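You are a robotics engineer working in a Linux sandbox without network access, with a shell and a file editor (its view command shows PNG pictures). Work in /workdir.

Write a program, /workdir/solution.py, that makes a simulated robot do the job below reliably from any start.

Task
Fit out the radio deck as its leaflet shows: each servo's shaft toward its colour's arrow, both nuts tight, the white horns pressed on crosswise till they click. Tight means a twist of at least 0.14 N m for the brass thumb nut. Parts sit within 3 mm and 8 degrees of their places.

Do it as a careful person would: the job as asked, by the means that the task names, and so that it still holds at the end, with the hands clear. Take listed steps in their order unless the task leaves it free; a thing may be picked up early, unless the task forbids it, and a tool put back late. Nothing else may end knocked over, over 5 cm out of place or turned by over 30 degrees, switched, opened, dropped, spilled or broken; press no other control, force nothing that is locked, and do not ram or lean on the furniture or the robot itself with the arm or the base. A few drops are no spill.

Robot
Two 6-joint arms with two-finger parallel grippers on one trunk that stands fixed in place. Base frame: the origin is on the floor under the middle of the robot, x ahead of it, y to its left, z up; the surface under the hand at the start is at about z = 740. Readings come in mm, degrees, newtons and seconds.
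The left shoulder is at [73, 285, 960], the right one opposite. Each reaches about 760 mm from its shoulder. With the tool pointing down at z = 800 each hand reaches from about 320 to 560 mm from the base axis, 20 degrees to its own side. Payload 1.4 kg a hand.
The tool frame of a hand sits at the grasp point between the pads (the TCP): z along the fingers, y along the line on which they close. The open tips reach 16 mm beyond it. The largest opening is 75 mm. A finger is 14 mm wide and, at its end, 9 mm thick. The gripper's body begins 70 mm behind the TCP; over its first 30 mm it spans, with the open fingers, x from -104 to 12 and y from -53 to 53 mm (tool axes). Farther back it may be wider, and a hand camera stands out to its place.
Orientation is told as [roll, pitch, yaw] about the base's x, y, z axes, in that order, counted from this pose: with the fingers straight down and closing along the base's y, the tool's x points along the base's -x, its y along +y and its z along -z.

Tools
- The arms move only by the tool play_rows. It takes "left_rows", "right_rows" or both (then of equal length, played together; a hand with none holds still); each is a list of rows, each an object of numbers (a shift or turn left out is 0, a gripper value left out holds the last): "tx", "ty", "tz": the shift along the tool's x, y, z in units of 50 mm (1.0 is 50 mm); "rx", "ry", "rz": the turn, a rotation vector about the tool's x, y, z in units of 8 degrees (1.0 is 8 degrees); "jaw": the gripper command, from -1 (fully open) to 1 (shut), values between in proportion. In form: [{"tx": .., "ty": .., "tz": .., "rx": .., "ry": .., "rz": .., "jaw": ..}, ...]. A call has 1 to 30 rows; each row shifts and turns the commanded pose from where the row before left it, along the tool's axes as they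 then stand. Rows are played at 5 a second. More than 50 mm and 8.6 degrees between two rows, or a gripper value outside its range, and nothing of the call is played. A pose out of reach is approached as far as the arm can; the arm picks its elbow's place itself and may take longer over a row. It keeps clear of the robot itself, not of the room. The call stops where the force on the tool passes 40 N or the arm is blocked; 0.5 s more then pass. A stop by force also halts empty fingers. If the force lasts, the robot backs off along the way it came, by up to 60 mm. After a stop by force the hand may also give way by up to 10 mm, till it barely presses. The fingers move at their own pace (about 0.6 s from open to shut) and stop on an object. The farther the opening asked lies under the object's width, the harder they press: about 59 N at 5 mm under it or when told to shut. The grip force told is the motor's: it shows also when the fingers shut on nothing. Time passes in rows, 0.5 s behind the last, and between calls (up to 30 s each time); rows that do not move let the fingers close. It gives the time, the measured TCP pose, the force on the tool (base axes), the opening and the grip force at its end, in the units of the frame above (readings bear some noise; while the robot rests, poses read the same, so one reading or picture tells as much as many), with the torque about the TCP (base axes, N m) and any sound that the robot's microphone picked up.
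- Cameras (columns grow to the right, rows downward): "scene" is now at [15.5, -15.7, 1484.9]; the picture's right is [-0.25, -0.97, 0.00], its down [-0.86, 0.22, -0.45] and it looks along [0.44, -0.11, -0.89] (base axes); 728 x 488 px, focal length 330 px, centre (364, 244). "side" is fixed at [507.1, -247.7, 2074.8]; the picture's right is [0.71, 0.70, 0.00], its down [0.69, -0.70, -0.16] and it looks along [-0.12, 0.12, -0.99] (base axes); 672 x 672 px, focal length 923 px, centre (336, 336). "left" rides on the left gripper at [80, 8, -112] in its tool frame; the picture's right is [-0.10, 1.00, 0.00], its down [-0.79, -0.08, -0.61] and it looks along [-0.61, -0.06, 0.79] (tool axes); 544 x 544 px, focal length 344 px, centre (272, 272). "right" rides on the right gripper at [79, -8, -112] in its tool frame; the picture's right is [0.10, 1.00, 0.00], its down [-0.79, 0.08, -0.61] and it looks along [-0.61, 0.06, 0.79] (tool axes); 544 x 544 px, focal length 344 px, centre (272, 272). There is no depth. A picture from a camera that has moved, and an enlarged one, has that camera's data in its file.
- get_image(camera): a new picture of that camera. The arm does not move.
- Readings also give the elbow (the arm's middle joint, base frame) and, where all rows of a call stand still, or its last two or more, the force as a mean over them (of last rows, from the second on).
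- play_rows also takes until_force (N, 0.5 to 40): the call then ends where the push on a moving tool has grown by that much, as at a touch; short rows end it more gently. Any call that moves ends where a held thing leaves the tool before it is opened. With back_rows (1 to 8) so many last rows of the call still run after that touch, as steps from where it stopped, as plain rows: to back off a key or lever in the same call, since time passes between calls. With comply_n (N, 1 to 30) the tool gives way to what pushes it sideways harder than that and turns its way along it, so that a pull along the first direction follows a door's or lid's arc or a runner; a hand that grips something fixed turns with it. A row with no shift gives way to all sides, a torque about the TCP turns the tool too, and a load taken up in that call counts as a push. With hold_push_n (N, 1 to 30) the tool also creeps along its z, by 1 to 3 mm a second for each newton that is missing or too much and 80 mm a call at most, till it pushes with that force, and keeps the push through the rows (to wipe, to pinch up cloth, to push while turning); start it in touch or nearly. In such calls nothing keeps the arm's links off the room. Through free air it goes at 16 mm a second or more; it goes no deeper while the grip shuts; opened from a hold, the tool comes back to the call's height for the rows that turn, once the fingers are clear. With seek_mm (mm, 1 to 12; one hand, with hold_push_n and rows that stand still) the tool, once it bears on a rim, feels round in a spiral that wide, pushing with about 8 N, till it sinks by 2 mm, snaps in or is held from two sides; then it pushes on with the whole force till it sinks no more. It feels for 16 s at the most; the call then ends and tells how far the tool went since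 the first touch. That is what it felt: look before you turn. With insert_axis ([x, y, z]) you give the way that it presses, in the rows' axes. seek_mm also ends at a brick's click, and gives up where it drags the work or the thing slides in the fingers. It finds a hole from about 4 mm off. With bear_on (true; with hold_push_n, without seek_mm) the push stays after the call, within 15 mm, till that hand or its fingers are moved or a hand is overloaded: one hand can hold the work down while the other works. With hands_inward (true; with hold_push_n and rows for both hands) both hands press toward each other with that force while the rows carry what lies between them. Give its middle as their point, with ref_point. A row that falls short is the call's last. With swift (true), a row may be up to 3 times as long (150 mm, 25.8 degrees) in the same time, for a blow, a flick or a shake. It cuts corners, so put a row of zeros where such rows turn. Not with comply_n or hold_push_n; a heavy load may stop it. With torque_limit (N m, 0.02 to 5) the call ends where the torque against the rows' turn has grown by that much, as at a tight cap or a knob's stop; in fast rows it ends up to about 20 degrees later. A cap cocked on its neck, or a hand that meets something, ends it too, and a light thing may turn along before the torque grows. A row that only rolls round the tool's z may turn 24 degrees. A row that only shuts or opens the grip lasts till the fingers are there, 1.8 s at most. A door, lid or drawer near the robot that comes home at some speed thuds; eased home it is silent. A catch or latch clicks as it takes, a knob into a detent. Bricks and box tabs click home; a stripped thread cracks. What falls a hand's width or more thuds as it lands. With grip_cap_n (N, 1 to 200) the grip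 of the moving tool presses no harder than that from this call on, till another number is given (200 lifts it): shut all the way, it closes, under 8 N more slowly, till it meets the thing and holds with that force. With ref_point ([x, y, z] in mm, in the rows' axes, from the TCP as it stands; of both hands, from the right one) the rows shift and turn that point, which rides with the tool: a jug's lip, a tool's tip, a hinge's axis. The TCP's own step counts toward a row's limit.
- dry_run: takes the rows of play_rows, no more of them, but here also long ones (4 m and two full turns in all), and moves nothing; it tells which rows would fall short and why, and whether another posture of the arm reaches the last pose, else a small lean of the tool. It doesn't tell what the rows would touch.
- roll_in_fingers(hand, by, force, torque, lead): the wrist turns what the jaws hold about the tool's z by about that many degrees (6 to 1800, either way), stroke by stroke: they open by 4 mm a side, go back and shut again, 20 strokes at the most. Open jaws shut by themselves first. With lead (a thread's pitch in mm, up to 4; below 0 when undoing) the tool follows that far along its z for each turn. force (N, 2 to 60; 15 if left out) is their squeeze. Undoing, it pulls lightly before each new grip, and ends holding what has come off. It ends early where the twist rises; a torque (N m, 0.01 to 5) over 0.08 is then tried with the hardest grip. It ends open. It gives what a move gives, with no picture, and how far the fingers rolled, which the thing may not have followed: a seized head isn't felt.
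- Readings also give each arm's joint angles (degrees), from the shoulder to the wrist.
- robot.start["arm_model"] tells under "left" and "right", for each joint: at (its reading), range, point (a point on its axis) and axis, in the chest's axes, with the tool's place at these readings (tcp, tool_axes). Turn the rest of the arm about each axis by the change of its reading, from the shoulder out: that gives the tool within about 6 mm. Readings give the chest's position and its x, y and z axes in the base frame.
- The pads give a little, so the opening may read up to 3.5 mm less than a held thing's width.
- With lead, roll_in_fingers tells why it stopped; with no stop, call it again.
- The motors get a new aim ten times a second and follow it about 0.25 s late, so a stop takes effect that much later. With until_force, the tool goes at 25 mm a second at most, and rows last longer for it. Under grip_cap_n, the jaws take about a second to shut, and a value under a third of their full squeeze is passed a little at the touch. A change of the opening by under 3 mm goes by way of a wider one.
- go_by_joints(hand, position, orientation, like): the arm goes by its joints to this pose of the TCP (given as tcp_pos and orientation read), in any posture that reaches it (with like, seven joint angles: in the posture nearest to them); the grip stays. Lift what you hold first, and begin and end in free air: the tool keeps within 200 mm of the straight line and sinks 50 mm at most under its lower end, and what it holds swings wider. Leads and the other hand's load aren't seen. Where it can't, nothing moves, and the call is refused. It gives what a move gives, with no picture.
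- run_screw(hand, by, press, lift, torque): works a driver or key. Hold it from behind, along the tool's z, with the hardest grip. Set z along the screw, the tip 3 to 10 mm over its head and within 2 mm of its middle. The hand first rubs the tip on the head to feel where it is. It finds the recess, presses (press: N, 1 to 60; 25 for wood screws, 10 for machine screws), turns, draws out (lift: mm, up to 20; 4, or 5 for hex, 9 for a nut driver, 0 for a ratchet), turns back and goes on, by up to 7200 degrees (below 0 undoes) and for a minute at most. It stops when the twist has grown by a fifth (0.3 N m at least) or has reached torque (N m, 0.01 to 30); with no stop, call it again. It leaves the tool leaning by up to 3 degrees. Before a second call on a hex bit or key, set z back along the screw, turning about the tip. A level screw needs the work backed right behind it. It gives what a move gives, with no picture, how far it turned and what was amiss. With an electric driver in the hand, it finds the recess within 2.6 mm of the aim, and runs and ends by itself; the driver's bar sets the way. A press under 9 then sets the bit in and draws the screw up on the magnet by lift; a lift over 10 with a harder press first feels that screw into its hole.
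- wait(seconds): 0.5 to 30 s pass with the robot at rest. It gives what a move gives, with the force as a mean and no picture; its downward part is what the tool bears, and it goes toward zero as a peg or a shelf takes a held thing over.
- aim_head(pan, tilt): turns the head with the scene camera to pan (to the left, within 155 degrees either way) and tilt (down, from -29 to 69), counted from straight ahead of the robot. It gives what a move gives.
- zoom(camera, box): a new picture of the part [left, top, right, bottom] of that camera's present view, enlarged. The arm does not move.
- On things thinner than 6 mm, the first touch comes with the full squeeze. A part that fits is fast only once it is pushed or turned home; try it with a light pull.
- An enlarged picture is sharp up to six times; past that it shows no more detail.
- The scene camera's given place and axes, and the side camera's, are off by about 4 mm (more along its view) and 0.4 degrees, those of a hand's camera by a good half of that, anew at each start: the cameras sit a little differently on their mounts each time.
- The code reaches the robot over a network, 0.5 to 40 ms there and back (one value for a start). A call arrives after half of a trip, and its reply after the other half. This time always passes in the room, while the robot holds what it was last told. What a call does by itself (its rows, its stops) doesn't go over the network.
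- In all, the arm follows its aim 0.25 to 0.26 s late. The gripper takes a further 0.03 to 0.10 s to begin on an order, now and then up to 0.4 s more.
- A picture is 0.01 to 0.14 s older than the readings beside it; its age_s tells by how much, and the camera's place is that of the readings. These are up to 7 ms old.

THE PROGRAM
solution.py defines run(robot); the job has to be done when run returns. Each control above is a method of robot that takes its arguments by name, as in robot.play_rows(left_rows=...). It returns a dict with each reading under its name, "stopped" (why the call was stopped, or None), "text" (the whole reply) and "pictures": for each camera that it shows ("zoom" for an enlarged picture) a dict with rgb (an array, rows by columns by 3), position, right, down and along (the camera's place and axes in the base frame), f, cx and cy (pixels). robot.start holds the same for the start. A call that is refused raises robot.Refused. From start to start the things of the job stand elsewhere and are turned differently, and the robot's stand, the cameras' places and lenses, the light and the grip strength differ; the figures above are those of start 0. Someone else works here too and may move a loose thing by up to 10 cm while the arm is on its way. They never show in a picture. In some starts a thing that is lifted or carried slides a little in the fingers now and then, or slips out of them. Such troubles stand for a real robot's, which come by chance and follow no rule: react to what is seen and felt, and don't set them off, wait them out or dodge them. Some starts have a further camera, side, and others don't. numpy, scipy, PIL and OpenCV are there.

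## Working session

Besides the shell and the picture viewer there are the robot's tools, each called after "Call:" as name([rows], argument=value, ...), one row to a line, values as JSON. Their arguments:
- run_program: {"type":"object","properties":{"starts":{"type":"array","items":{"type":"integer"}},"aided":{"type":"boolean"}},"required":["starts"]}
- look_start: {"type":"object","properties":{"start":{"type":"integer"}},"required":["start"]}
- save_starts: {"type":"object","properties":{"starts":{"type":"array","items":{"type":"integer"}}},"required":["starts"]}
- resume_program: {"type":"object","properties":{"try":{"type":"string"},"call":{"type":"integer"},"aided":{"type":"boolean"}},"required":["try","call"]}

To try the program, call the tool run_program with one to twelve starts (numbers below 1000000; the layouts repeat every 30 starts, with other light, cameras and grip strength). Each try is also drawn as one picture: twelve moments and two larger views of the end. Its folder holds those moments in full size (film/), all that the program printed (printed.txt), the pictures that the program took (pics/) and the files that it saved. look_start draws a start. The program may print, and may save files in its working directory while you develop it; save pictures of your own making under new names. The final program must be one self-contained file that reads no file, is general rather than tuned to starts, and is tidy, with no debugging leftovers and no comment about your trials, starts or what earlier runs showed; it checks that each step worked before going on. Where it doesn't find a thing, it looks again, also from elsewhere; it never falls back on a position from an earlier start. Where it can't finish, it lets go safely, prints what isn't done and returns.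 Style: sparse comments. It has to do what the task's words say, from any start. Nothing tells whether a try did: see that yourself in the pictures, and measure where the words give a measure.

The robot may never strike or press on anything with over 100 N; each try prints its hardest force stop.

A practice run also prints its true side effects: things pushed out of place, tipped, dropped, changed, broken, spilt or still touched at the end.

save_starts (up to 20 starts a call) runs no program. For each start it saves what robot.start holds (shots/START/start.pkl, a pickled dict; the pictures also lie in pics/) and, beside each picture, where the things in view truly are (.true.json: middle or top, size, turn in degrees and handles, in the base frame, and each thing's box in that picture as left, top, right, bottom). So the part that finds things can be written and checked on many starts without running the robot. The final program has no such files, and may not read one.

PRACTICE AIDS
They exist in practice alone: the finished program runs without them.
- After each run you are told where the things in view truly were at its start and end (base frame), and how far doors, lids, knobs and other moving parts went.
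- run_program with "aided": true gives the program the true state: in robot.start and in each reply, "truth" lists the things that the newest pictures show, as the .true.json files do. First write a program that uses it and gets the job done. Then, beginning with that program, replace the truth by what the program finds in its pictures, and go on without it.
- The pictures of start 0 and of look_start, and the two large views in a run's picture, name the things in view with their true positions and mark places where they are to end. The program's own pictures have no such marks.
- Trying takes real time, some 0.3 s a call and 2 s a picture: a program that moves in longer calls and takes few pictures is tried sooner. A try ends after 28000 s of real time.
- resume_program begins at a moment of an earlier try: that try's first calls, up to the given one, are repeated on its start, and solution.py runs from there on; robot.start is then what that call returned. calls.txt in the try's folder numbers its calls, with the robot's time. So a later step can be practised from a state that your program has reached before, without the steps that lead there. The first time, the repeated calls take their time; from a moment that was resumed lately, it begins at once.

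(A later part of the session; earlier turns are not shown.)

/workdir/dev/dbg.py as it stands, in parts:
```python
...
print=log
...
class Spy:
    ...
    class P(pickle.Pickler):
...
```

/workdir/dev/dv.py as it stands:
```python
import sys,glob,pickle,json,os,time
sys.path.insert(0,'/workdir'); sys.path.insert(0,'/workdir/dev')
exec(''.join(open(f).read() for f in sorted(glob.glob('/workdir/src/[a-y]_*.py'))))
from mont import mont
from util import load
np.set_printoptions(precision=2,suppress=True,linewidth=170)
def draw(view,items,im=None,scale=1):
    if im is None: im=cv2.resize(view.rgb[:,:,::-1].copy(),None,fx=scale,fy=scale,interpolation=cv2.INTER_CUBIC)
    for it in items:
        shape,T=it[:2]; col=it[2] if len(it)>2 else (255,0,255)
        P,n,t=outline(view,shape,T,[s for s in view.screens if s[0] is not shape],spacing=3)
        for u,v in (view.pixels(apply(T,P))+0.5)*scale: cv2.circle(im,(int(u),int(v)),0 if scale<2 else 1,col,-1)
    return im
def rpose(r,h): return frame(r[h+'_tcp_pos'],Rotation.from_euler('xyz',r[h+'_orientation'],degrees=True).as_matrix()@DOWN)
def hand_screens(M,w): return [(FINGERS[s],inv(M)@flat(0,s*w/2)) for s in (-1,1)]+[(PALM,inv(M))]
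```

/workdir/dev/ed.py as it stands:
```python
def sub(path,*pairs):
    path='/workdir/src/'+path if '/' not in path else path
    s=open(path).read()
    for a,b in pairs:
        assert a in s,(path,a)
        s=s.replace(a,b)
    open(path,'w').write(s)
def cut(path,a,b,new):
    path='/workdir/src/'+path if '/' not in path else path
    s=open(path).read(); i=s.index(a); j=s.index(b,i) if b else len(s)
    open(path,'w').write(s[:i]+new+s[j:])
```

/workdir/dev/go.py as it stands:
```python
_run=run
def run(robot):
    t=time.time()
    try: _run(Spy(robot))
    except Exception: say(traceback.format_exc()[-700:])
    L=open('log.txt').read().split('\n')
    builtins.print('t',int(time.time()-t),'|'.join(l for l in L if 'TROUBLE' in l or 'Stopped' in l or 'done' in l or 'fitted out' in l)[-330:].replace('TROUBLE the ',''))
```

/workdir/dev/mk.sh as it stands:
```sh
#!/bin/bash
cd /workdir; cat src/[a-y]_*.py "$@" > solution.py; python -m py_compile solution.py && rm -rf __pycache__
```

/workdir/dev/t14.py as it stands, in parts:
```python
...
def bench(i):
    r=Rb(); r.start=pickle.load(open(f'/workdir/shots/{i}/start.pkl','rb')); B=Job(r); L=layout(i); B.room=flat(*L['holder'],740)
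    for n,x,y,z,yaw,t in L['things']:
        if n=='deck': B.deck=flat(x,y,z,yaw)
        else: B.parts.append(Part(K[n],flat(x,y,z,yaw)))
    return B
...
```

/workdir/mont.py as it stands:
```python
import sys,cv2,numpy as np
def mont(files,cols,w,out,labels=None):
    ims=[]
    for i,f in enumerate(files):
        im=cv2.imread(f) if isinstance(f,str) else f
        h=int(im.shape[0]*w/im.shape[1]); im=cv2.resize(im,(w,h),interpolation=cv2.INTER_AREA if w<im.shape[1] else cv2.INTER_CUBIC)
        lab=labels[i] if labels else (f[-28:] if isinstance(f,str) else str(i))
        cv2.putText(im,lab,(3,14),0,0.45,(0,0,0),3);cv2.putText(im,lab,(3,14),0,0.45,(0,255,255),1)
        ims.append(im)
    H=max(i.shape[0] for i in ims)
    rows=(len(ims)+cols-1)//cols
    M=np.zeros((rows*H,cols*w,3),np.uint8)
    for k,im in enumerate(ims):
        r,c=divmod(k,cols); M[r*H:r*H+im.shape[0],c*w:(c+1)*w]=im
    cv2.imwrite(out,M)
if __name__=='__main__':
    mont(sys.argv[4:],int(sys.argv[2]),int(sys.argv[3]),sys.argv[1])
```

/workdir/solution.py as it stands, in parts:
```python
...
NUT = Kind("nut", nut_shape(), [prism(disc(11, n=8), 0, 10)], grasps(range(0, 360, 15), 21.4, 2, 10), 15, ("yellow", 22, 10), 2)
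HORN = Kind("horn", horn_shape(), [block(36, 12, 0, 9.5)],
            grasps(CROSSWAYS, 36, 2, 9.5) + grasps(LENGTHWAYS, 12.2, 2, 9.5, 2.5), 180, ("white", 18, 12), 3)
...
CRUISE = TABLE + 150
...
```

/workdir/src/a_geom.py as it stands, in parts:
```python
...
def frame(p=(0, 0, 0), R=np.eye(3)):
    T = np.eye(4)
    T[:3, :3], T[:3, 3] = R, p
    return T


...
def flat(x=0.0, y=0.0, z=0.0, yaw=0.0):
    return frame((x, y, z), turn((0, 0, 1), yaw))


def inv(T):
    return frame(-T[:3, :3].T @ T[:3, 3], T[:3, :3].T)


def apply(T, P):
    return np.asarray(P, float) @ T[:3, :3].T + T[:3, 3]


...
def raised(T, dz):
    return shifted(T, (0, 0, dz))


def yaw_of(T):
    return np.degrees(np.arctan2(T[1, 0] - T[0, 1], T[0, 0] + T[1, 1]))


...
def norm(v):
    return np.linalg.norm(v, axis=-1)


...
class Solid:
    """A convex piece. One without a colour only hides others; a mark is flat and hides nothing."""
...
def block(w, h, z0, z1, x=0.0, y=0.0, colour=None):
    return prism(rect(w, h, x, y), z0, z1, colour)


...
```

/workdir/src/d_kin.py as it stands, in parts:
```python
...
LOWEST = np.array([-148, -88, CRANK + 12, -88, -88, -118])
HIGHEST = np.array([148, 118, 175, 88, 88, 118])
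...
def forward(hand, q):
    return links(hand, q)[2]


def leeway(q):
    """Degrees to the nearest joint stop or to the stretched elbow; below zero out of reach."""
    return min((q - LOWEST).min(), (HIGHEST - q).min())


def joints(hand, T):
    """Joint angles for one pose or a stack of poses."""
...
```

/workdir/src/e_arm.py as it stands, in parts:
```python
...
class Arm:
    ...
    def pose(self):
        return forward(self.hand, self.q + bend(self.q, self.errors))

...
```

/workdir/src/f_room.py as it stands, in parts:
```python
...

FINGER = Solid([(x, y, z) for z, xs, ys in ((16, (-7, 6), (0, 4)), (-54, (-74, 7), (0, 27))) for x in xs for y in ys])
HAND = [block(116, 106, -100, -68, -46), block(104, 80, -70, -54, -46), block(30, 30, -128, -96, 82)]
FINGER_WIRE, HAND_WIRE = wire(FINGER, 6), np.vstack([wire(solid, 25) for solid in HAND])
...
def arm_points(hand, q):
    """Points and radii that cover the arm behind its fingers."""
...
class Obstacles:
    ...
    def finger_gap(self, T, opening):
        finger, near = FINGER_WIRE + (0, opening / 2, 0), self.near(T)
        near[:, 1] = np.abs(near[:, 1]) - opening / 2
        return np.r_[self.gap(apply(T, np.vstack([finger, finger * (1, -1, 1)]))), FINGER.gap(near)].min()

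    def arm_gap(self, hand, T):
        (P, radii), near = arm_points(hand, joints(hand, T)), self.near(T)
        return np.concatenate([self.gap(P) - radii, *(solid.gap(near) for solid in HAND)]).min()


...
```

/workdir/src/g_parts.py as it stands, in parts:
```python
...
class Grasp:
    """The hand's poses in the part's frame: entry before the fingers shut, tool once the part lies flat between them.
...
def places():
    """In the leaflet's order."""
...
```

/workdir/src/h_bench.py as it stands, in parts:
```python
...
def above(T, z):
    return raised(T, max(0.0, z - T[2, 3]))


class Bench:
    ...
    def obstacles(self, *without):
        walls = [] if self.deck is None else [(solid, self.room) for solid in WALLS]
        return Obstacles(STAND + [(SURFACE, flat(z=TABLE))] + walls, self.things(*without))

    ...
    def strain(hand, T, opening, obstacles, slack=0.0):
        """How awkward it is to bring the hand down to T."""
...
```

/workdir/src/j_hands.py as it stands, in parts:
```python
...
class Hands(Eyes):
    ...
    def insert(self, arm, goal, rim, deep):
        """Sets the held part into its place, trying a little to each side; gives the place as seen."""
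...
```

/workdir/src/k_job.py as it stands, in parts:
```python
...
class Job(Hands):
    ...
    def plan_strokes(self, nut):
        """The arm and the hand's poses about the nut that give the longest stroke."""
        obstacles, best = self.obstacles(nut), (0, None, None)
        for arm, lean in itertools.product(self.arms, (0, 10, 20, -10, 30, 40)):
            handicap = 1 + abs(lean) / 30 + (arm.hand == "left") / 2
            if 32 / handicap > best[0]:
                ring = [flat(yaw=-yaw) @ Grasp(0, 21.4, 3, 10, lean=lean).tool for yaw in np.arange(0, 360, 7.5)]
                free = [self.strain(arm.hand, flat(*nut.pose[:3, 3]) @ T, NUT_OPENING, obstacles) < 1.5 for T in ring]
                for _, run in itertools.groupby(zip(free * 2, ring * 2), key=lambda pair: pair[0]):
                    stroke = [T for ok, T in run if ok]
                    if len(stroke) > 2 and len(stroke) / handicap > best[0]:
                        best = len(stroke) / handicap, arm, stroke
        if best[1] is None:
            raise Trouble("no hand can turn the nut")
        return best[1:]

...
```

```bash
cd /workdir && python - <<'E'
import sys; sys.path.insert(0,'dev')
from ed import *
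sub('k_job.py',("Grasp(0, 21.4","Grasp(frame(), 21.4"))
E
grep -n "wrap\|\.gaps\|\.failed\|\.heard\|\.twist\|\.roll\|\.along" src/*.py
(python dev/t14.py $(seq 0 2 29) > tmp/p0.txt 2>&1 &) ; python dev/t14.py $(seq 1 2 29) > tmp/p1.txt 2>&1; sleep 20; cat tmp/p0.txt tmp/p1.txt | sort -n
```

```text
0 2s 
1 4s 
2 5s 
3 8s bat[dinf r22 24/0*]
4 5s red[d9 r8 40/40], rec[dinf r10 24/0*]
5 15s red[dinf r9 L20/35], hor[d10 r8 12/30], hor[d10 r11 L12/0*]
6 11s gre[dinf r9 20/45], rec[d18 r16 24/0*]
7 19s rec[dinf r10 24/0*], nut[dinf r16 21/-20*]
8 13s nut[d10 r13 21/-35], hor[d18 r14 12/25*]
9 2s 
10 3s 
11 6s rec[dinf r15 24/30*], hor[dinf r16 12/45*]
12 12s 
13 12s str[d9 r8 28/-30], nut[d10 r14 21/-35], stroke right 17, hor[d21 r24 L36/10]
14 4s 
15 24s nut[d17 r21 21/-35], hor[d16 r9 L36/-10]
16 5s bat[dinf r14 48/10*]
17 15s yel[dinf r15 20/40*], red[dinf r9 20/0*], hor[dinf r10 12/0*], hor[dinf rinf ]
18 2s 
19 23s nut[d16 r20 21/-35]
20 9s 
21 7s rec[dinf r11 24/40*], nut[dinf rinf ]
22 11s 
23 3s no hand can turn the nut
24 10s nut[d12 r12 21/-30]
25 2s rec[dinf r10 24/40*]
26 9s 
27 4s rec[d14 r9 24/-30*], bat[dinf r12 24/20*]
28 8s 
29 5s stroke right 15
```

```bash
cd /workdir && cat > dev/t23.py <<'E'
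from t14 import *
for i in (17,21,23):
    B=bench(i); print(i,'room',B.room[:3,3],'deck',B.deck[:3,3],yaw_of(B.deck))
    for p in B.parts: print('   ',p.kind.name,p.pose[:3,3]-B.room[:3,3],round(yaw_of(p.pose)), p.pose[:2,3])
E
python dev/t23.py; ls shots/17/pics shots/21/pics shots/23/pics
```

```text
17 room [ 690. -250.  740.] deck [ 475. -320.  740.] -90.0
    red servo [ -42. -240.    0.] 145 [ 648. -490.]
    yellow servo [ -1. 153.   0.] -122 [689. -97.]
    green servo [-320. -143.    0.] -174 [ 370. -393.]
    battery [-267. -238.    0.] 95 [ 423. -488.]
    receiver [-163. -237.    0.] 127 [ 527. -487.]
    strap [-210.  181.    0.] 159 [480. -69.]
    horn [-76.  24.   0.] -87 [ 614. -226.]
    horn [-100.  -48.    0.] -56 [ 590. -298.]
    horn [-158. -322.    0.] -124 [ 532. -572.]
    nut [ -17. -164.    0.] -103 [ 673. -414.]
    nut [ -90. -154.    0.] 92 [ 600. -404.]
21 room [ 540. -150.  740.] deck [ 334. -245.  740.] -89.0
    red servo [ -56. -107.    0.] -2 [ 484. -257.]
    yellow servo [-197.  147.    0.] -64 [343.  -3.]
    green servo [-122.  255.    0.] -87 [418. 105.]
    battery [-108. -259.    0.] 7 [ 432. -409.]
    receiver [-184. -288.    0.] -33 [ 356. -438.]
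    strap [-78.  -8.   0.] 37 [ 462. -158.]
    horn [-283.   63.    0.] 6 [257. -87.]
    horn [-70. 129.   0.] -80 [470. -21.]
    horn [ -90. -168.    0.] 119 [ 450. -318.]
    nut [-257. -313.    0.] 101 [ 283. -463.]
    nut [  13. -159.    0.] -14 [ 553. -309.]
23 room [ 490. -200.  740.] deck [ 245. -259.  740.] -93.0
    red servo [-137.  107.    0.] -169 [353. -93.]
    yellow servo [-115. -186.    0.] 168 [ 375. -386.]
    green servo [-81. 162.   0.] -6 [409. -38.]
    receiver [ -66. -287.    0.] 133 [ 424. -487.]
    strap [-98. -81.   0.] 101 [ 392. -281.]
    horn [-93. -13.   0.] 70 [ 397. -213.]
    horn [-125. -268.    0.] 100 [ 365. -468.]
    horn [ -70. -142.    0.] -66 [ 420. -342.]
    nut [-242. -206.    0.] -21 [ 248. -406.]
    nut [ -48. -222.    0.] 94 [ 442. -422.]
shots/17/pics:
000_left.json
000_left.png
000_left.true.json
000_right.json
000_right.png
000_right.true.json
000_scene.json
000_scene.png
000_scene.true.json
000_side.json
000_side.png
000_side.true.json

shots/21/pics:
000_left.json
000_left.png
000_left.true.json
000_right.json
000_right.png
000_right.true.json
000_scene.json
000_scene.png
000_scene.true.json
000_side.json
000_side.png
000_side.true.json

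shots/23/pics:
000_left.json
000_left.png
000_left.true.json
000_right.json
000_right.png
000_right.true.json
000_scene.json
000_scene.png
000_scene.true.json
000_side.json
000_side.png
000_side.true.json
```

```bash
cd /workdir && python mont.py tmp/m.png 3 550 shots/17/pics/000_side.png shots/21/pics/000_side.png shots/23/pics/000_side.png shots/17/pics/000_scene.png shots/21/pics/000_scene.png shots/23/pics/000_scene.png
```

```text
(no output)
```

View /workdir/tmp/m.png

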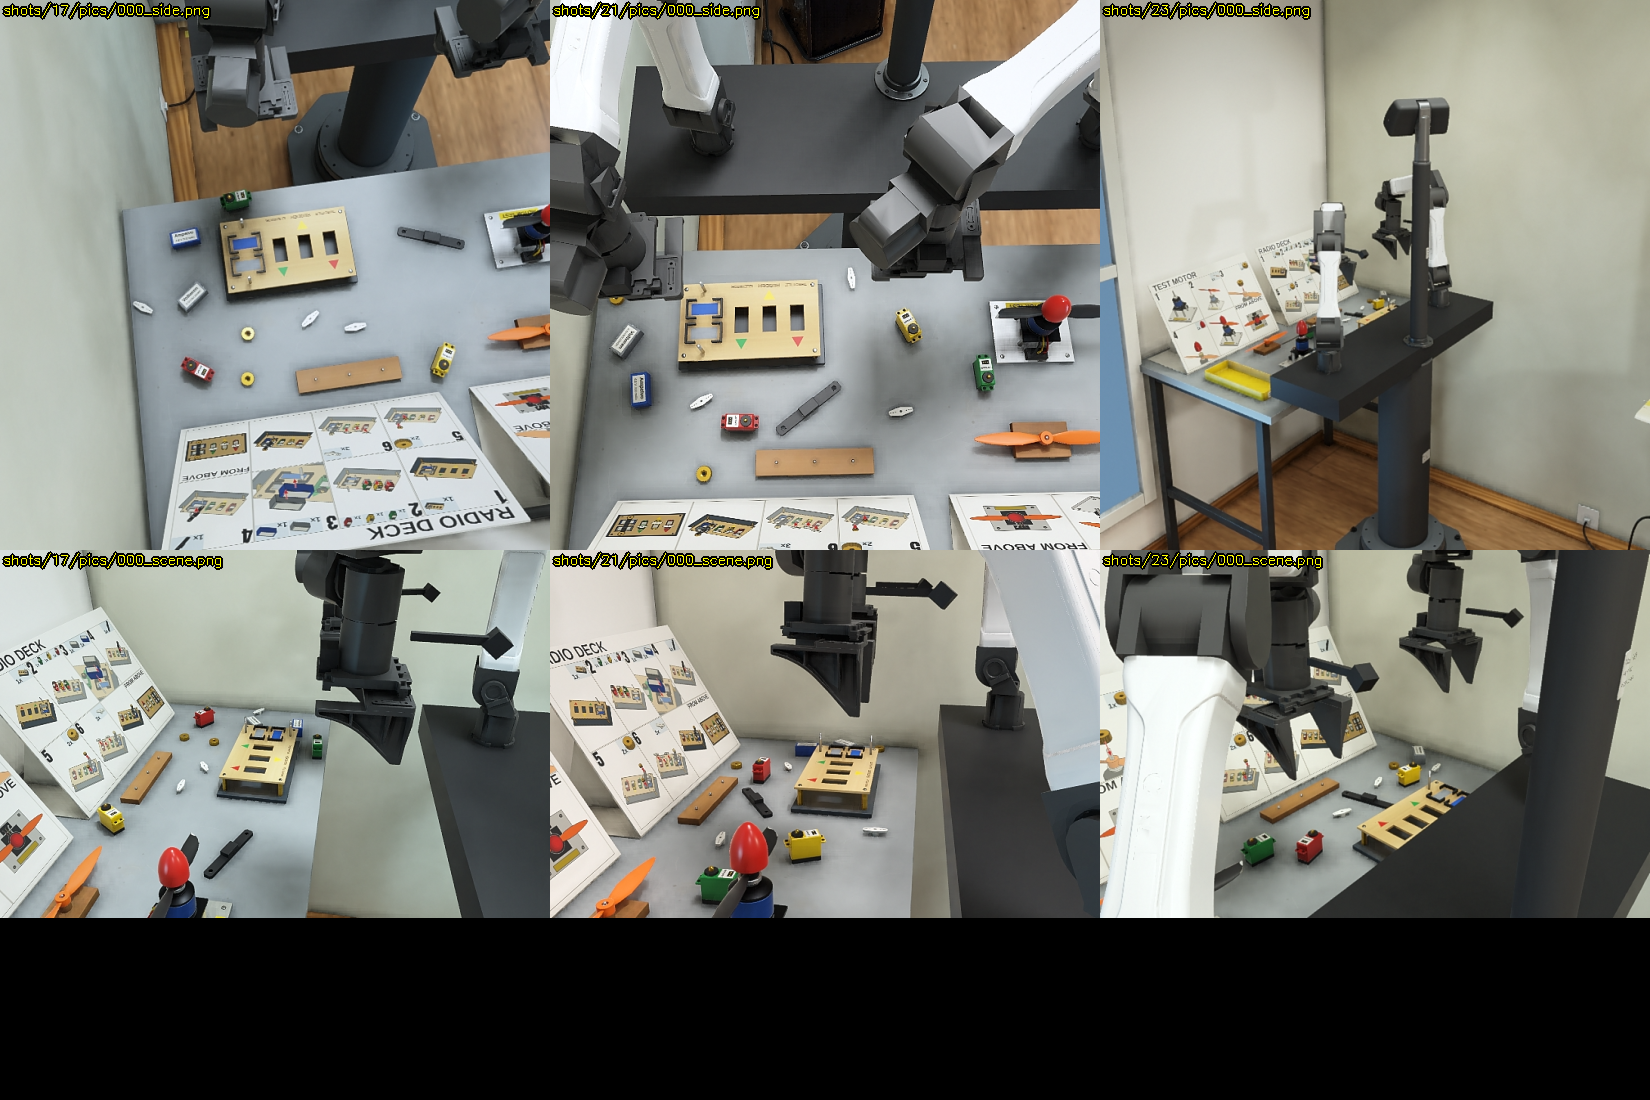

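```bash
cd /workdir && cat > dev/t23.py <<'E'
from t14 import *
B=bench(23)
for pl in B.places[:8]:
    ps=[p for p in B.parts if p.kind is pl.kind and not p.fitted]
    if ps: ps[0].pose=B.deck@pl.pose; ps[0].fitted=True; pl.part=ps[0]
for pl in B.places[6:8]:
    nut=pl.part; ob=B.obstacles(nut); print(nut.pose[:3,3])
    for lean in (-30,-20,-10,0,10,20,30,40):
        ring=[flat(*nut.pose[:3,3])@flat(yaw=-yaw)@Grasp(frame(),21.4,3,10,lean=lean).tool for yaw in np.arange(0,360,7.5)]
        s=''
        for T in ring:
            q=joints('right',T); lw=leeway(q)
            c='j' if lw<2 else 'J' if leeway(joints('right',above(T,CRUISE)))<0 else 'f' if ob.finger_gap(raised(T,2),36)<1.2 else 'a' if ob.arm_gap('right',raised(T,2))<4 else str(int(min(9,B.strain('right',T,36,ob))))
            if c=='j': c='ABCDEF'[np.argmin(np.minimum(q-LOWEST,HIGHEST-q))]
            s+=c
        print('%3d'%lean,s)
E
python dev/t23.py
```

```text
[ 289.38 -329.42  814.  ]
-30 0000000000002422aaaaaFFFFFFFFFaaa600000000000000
-20 00000000000000006aaaFFFFFFFFFFFa6000000000000000
-10 0000000000000000002FFFFFFFFFFFFF0000000000000000
  0 000000000000000000FFFFFFFFFFFFFFF000000000000000
 10 00000000000000000FFFFFFFFFFFFFFFFF00000000000000
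 20 0000000000000001FFFFFFFFFFFFFFFFFFF0000000000000
 30 669666600000001FFFFFFFFFFFFFFFFFFFFF100000666666
 40 aaaaaaa6000002FFFFFFFFFFFFFFFFFFFFFFF20006aaaaaa
[ 193.51 -324.39  814.  ]
-30 00001fffffffffffffffffCCCFFCCCffffffffffffff2000
-20 12002ffffffffffffffffffFFFFFFfffffffffffffff1000
-10 aaaaaffffffffffffffffFFFFFFFFFFfffffffffffff8aaa
  0 aaafffffffffffffffffFFFFFFFFFFFFffffffffffffffaa
 10 aaffffffffffffffffFFFFFFFFFFFFFFFFfffffffffffffa
 20 ffffffffffffffffFFFFFFFFFFFFFFFFFFFFffffffffffff
 30 ffffffffffffffFFFFFFFFFFFFFFFFFFFFFFFFffffffffff
 40 CCCCCfffffffFFFFFFFFFFFFFFFFFFFFFFFFFFFFfffffffC
```

```bash
cd /workdir && python - <<'E'
import sys; sys.path.insert(0,'dev')
from ed import *
sub('k_job.py',("(0, 10, 20, -10, 30, 40)","(0, 10, 20, -10, 30, -20, 40, -30)"))
E
cat > dev/t23.py <<'E'
from t14 import *
for i,kind,xy,n in ((17,HORN,(532,-572),8),(21,NUT,(283,-463),6)):
    B=bench(i)
    for pl in B.places[:n]:
        ps=[p for p in B.parts if p.kind is pl.kind and not p.fitted]
        if ps: ps[0].pose=B.deck@pl.pose; ps[0].fitted=True; pl.part=ps[0]
    p=min(B.parts,key=lambda p:norm(p.pose[:2,3]-xy)); ob=B.obstacles(p); out=[]
    for g in p.grasps:
        T=p.pose@g.entry; q=joints('right',T)
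        lw=leeway(q); lw2=leeway(joints('right',above(T,CRUISE)))
        if lw<-10: continue
        f=ob.finger_gap(raised(T,2),g.span+7); a=ob.arm_gap('right',raised(T,2))
        out.append((min(lw-2,lw2,(f-1.2)*3,a-4),lw,lw2,f,a,g.width,g.lean,g.cost,q.round(),T[:3,2].round(2),T[:3,1].round(2)))
    print(i,p.kind.name)
    for o in sorted(out,key=lambda o:-o[0])[:8]: print('  ',np.round(o[:8],1),*o[8:])
E
python dev/t23.py
```

```text
17 horn
   [ -5.3   6.5   6.5   3.7  -1.3  12.2 -35.   10.7] [ -16.   64.   72.   32.   33. -111.] [ 0.02 -0.57 -0.82] [-1.   -0.03  0.  ]
   [-10.7   6.2   6.2   3.8  -6.7  12.2 -30.    9.9] [ -17.   63.   70.   36.   28. -112.] [ 0.02 -0.5  -0.87] [-1.   -0.03  0.  ]
   [-12.    6.3 -12.    3.7  -5.5  12.2 -35.    9.5] [-15.  83.  32.  66.  35. -89.] [-0.16 -0.55 -0.82] [-0.96  0.28  0.  ]
   [-12.   10.5 -12.    0.1   7.5  12.2 -30.   12.8] [-16.  80.  36.  59.  33. -69.] [-0.08 -0.55 -0.83] [-0.8   0.54 -0.28]
   [-12.3  26.6  10.3   1.2  -8.3  12.2 -20.   10.6] [-18.  70.  52.  48.  24. -73.] [ 0.02 -0.43 -0.9 ] [-0.8   0.54 -0.28]
   [-12.5  11.6 -12.    4.4  -8.5  12.2  45.   11.2] [-20.  76.  37.  63.  45.  85.] [-0.19 -0.68 -0.71] [ 0.96 -0.28  0.  ]
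   [-13.2   8.  -12.    3.8  -9.2  12.2 -30.    8.7] [-16.  81.  34.  65.  30. -90.] [-0.14 -0.48 -0.87] [-0.96  0.28  0.  ]
   [-13.8  40.7  26.4   4.3  -9.8  12.2  40.   11.6] [-22.  61.  66.  33.  36.  60.] [ 0.02 -0.64 -0.77] [1.   0.03 0.  ]
21 nut
   [ -1.6  54.3  27.3   1.4   2.4  21.4 -20.    5.4] [-18.  37. 119.  34.  19. -41.] [-0.25 -0.27 -0.93] [-0.43  0.89 -0.14]
   [-2.3 18.1 31.2  4.4  1.7 21.4 45.   7.5] [-18.  18. 157. -21.  38.  51.] [ 0.13 -0.69 -0.71] [0.98 0.19 0.  ]
   [ -3.5  32.3  10.4   3.7   0.5  21.4 -35.    5.8] [-16.  52. 100.  56.  23. -37.] [-0.52 -0.25 -0.82] [-0.44  0.9   0.  ]
   [ -5.4  43.8  19.5   1.2  -1.4  21.4 -30.    7.7] [-15.  45. 110.  44.  25. -35.] [-0.4  -0.33 -0.86] [-0.43  0.89 -0.14]
   [ -6.4  37.3  14.1   3.8  -2.4  21.4 -30.    5. ] [-18.  48. 104.  51.  20. -39.] [-0.45 -0.22 -0.87] [-0.44  0.9   0.  ]
   [ -7.   34.9  12.3   1.2  -3.   21.4 -30.    7.7] [-19.  50. 101.  53.  21. -24.] [-0.47 -0.21 -0.86] [-0.19  0.97 -0.14]
   [-7.6 27.6 40.3  1.8 -3.6 21.4 40.   9.3] [-19.  20. 147.  -4.  38.  52.] [ 0.02 -0.65 -0.76] [ 0.97  0.19 -0.14]
   [ -7.6  47.5  34.3   2.5  -3.6  21.4 -10.    3.4] [-21.  29. 127.  24.  13. -47.] [-0.1  -0.2  -0.98] [-0.43  0.89 -0.14]
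```

```bash
cd /workdir && cat >> dev/t23.py <<'E'
        T=None
    for o in sorted(out,key=lambda o:-o[0])[:3]:
        q=o[8]; P,r=arm_points('right',q); G=np.maximum.reduceat(P@ob.planes[:,:3].T+ob.planes[:,3],ob.firsts,axis=1)-r[:,None]
        for j in np.argsort(G.min(0))[:3]:
            k=G[:,j].argmin(); print('      obstacle',j,'gap %.1f'%G[k,j],'point',k,len(P),P[k].round(),apply(inv(forward('right',q)),P[k]).round())
E
python dev/t23.py | grep -v "^   \["
```

```text
  File "/workdir/dev/t23.py", line 16
    T=None
IndentationError: unexpected indent
```

```bash
cd /workdir && sed -i '/^        T=None/d' dev/t23.py && python dev/t23.py | grep -v "^   \["
```

```text
17 horn
      obstacle 17 gap -2.1 point 29 177 [ 517. -423.  780.] [-104.   11. -100.]
      obstacle 4 gap 4.9 point 142 177 [ 516. -590.  891.] [ 97.  15. -96.]
      obstacle 3 gap 5.4 point 101 177 [ 488. -455.  745.] [-98.  40. -54.]
      obstacle 4 gap -5.8 point 142 177 [ 519. -601.  893.] [ 97.  15. -96.]
      obstacle 21 gap 9.0 point 29 177 [ 517. -425.  796.] [-104.   11. -100.]
      obstacle 17 gap 9.2 point 46 177 [ 475. -434.  782.] [-104.   53.  -84.]
      obstacle 17 gap -4.8 point 46 177 [ 519. -420.  767.] [-104.   53.  -84.]
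      obstacle 4 gap 4.3 point 124 177 [ 542. -591.  892.] [ 97. -15. -96.]
      obstacle 16 gap 5.1 point 49 177 [ 537. -435.  754.] [-104.   32.  -68.]
21 nut
      obstacle 4 gap 2.5 point 33 177 [ 314. -493.  833.] [ 12. -53. -68.]
      obstacle 17 gap 5.5 point 45 177 [ 369. -355.  780.] [-104.   53.  -68.]
      obstacle 32 gap 10.4 point 15 177 [ 377. -347.  809.] [-104.   53. -100.]
      obstacle 17 gap 3.1 point 148 177 [ 272. -336.  778.] [ 67.  15. -96.]
      obstacle 4 gap 5.0 point 93 177 [ 249. -490.  865.] [-98. -40. -54.]
      obstacle 16 gap 7.3 point 142 177 [ 268. -315.  756.] [ 97.  15. -96.]
      obstacle 17 gap -1.9 point 15 177 [ 392. -347.  780.] [-104.   53. -100.]
      obstacle 4 gap 2.2 point 33 177 [ 339. -493.  821.] [ 12. -53. -68.]
      obstacle 16 gap 5.3 point 45 177 [ 376. -355.  754.] [-104.   53.  -68.]
```

```bash
cd /workdir && python - <<'E'
import sys; sys.path.insert(0,'dev')
from ed import *
sub('f_room.py',("""FINGER = Solid([(x, y, z) for z, xs, ys in ((16, (-7, 6), (0, 4)), (-54, (-74, 7), (0, 27))) for x in xs for y in ys])
HAND = [block(116, 106, -100, -68, -46), block(104, 80, -70, -54, -46), block(30, 30, -128, -96, 82)]""",
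"""FINGER = Solid([(x, y, z) for z, back, thick in ((16, -7, 4), (-54, -74, 27), (-87, -97, 27))
                for x in (back, 6.5) for y in (0, thick)])
HAND = [block(107, 84, -92, -54, -45.5), block(30, 30, -128, -96, 82)]"""))
E
python dev/t23.py; python dev/t14.py 17 21 23
```

```text
17 horn
   [  0.    6.5   6.5   3.7   4.   12.2 -35.   10.7] [ -16.   64.   72.   32.   33. -111.] [ 0.02 -0.57 -0.82] [-1.   -0.03  0.  ]
   [-10.7   6.2   6.2   3.8  -6.7  12.2 -30.    9.9] [ -17.   63.   70.   36.   28. -112.] [ 0.02 -0.5  -0.87] [-1.   -0.03  0.  ]
   [-12.    6.3 -12.    2.8  -0.8  12.2 -35.    9.5] [-15.  83.  32.  66.  35. -89.] [-0.16 -0.55 -0.82] [-0.96  0.28  0.  ]
   [-12.   10.5 -12.    0.1   6.4  12.2 -30.   12.8] [-16.  80.  36.  59.  33. -69.] [-0.08 -0.55 -0.83] [-0.8   0.54 -0.28]
   [-12.3  26.6  10.3   1.2  -8.3  12.2 -20.   10.6] [-18.  70.  52.  48.  24. -73.] [ 0.02 -0.43 -0.9 ] [-0.8   0.54 -0.28]
   [-13.2   8.  -12.    3.8  -9.2  12.2 -30.    8.7] [-16.  81.  34.  65.  30. -90.] [-0.14 -0.48 -0.87] [-0.96  0.28  0.  ]
   [-13.7  11.6 -12.    4.   -9.7  12.2  45.   11.2] [-20.  76.  37.  63.  45.  85.] [-0.19 -0.68 -0.71] [ 0.96 -0.28  0.  ]
   [-14.7  40.7  26.4   4.  -10.7  12.2  40.   11.6] [-22.  61.  66.  33.  36.  60.] [ 0.02 -0.64 -0.77] [1.   0.03 0.  ]
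      obstacle 3 gap 4.9 point 43 121 [ 486. -454.  745.] [-99.  42. -54.]
      obstacle 4 gap 4.9 point 86 121 [ 516. -590.  891.] [ 97.  15. -96.]
      obstacle 17 gap 6.3 point 28 121 [ 527. -431.  776.] [-99.   0. -92.]
      obstacle 4 gap -5.8 point 86 121 [ 519. -601.  893.] [ 97.  15. -96.]
      obstacle 17 gap 8.0 point 28 121 [ 528. -432.  792.] [-99.   0. -92.]
      obstacle 21 gap 17.8 point 27 121 [ 507. -433.  792.] [-99.  21. -92.]
      obstacle 17 gap -2.3 point 14 121 [ 530. -423.  777.] [-99.  42. -92.]
      obstacle 4 gap 4.3 point 68 121 [ 542. -591.  892.] [ 97. -15. -96.]
      obstacle 3 gap 5.0 point 34 121 [ 604. -467.  745.] [-99. -42. -54.]
21 nut
   [  4.3  32.3  10.4   3.7   8.3  21.4 -35.    5.8] [-16.  52. 100.  56.  23. -37.] [-0.52 -0.25 -0.82] [-0.44  0.9   0.  ]
   [  1.6  37.3  14.1   3.8   5.6  21.4 -30.    5. ] [-18.  48. 104.  51.  20. -39.] [-0.45 -0.22 -0.87] [-0.44  0.9   0.  ]
   [  0.5  54.3  27.3   1.4   9.9  21.4 -20.    5.4] [-18.  37. 119.  34.  19. -41.] [-0.25 -0.27 -0.93] [-0.43  0.89 -0.14]
   [ -0.   34.9  12.3   1.2   5.1  21.4 -30.    7.7] [-19.  50. 101.  53.  21. -24.] [-0.47 -0.21 -0.86] [-0.19  0.97 -0.14]
   [ -0.   43.8  19.5   1.2   7.5  21.4 -30.    7.7] [-15.  45. 110.  44.  25. -35.] [-0.4  -0.33 -0.86] [-0.43  0.89 -0.14]
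   [ -0.5  46.9  21.6   1.4   3.5  21.4 -20.    5.4] [-21.  41. 112.  41.  17. -28.] [-0.31 -0.19 -0.93] [-0.19  0.97 -0.14]
   [-2.3 18.1 31.2  4.   1.7 21.4 45.   7.5] [-18.  18. 157. -21.  38.  51.] [ 0.13 -0.69 -0.71] [0.98 0.19 0.  ]
   [ -2.5  53.2  30.3   2.1   1.5  21.4 -10.    3.4] [-23.  32. 122.  30.  12. -33.] [-0.14 -0.17 -0.98] [-0.19  0.97 -0.14]
      obstacle 3 gap 5.2 point 34 121 [ 407. -446.  745.] [-99. -42. -54.]
      obstacle 4 gap 9.9 point 31 121 [ 330. -485.  808.] [  8. -42. -54.]
      obstacle 17 gap 11.8 point 14 121 [ 390. -361.  777.] [-99.  42. -92.]
      obstacle 4 gap 4.3 point 31 121 [ 324. -491.  809.] [  8. -42. -54.]
      obstacle 3 gap 15.4 point 34 121 [ 408. -451.  755.] [-99. -42. -54.]
      obstacle 17 gap 18.2 point 14 121 [ 389. -367.  788.] [-99.  42. -92.]
      obstacle 4 gap 10.1 point 31 121 [ 310. -485.  817.] [  8. -42. -54.]
      obstacle 17 gap 15.9 point 44 121 [ 370. -365.  787.] [-99.  42. -73.]
      obstacle 21 gap 20.6 point 14 121 [ 375. -360.  805.] [-99.  42. -92.]
17 16s yel[dinf r15 20/40*], red[dinf r8 20/0*], hor[dinf r10 12/0*], hor[dinf r28 12/-35*]
21 11s rec[d25 r10 24/45*], nut[d11 r15 21/-35]
23 3s stroke right 7
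```

```bash
cd /workdir && dev/mk.sh dev/dbg.py dev/go.py
```

```text
(no output)
```

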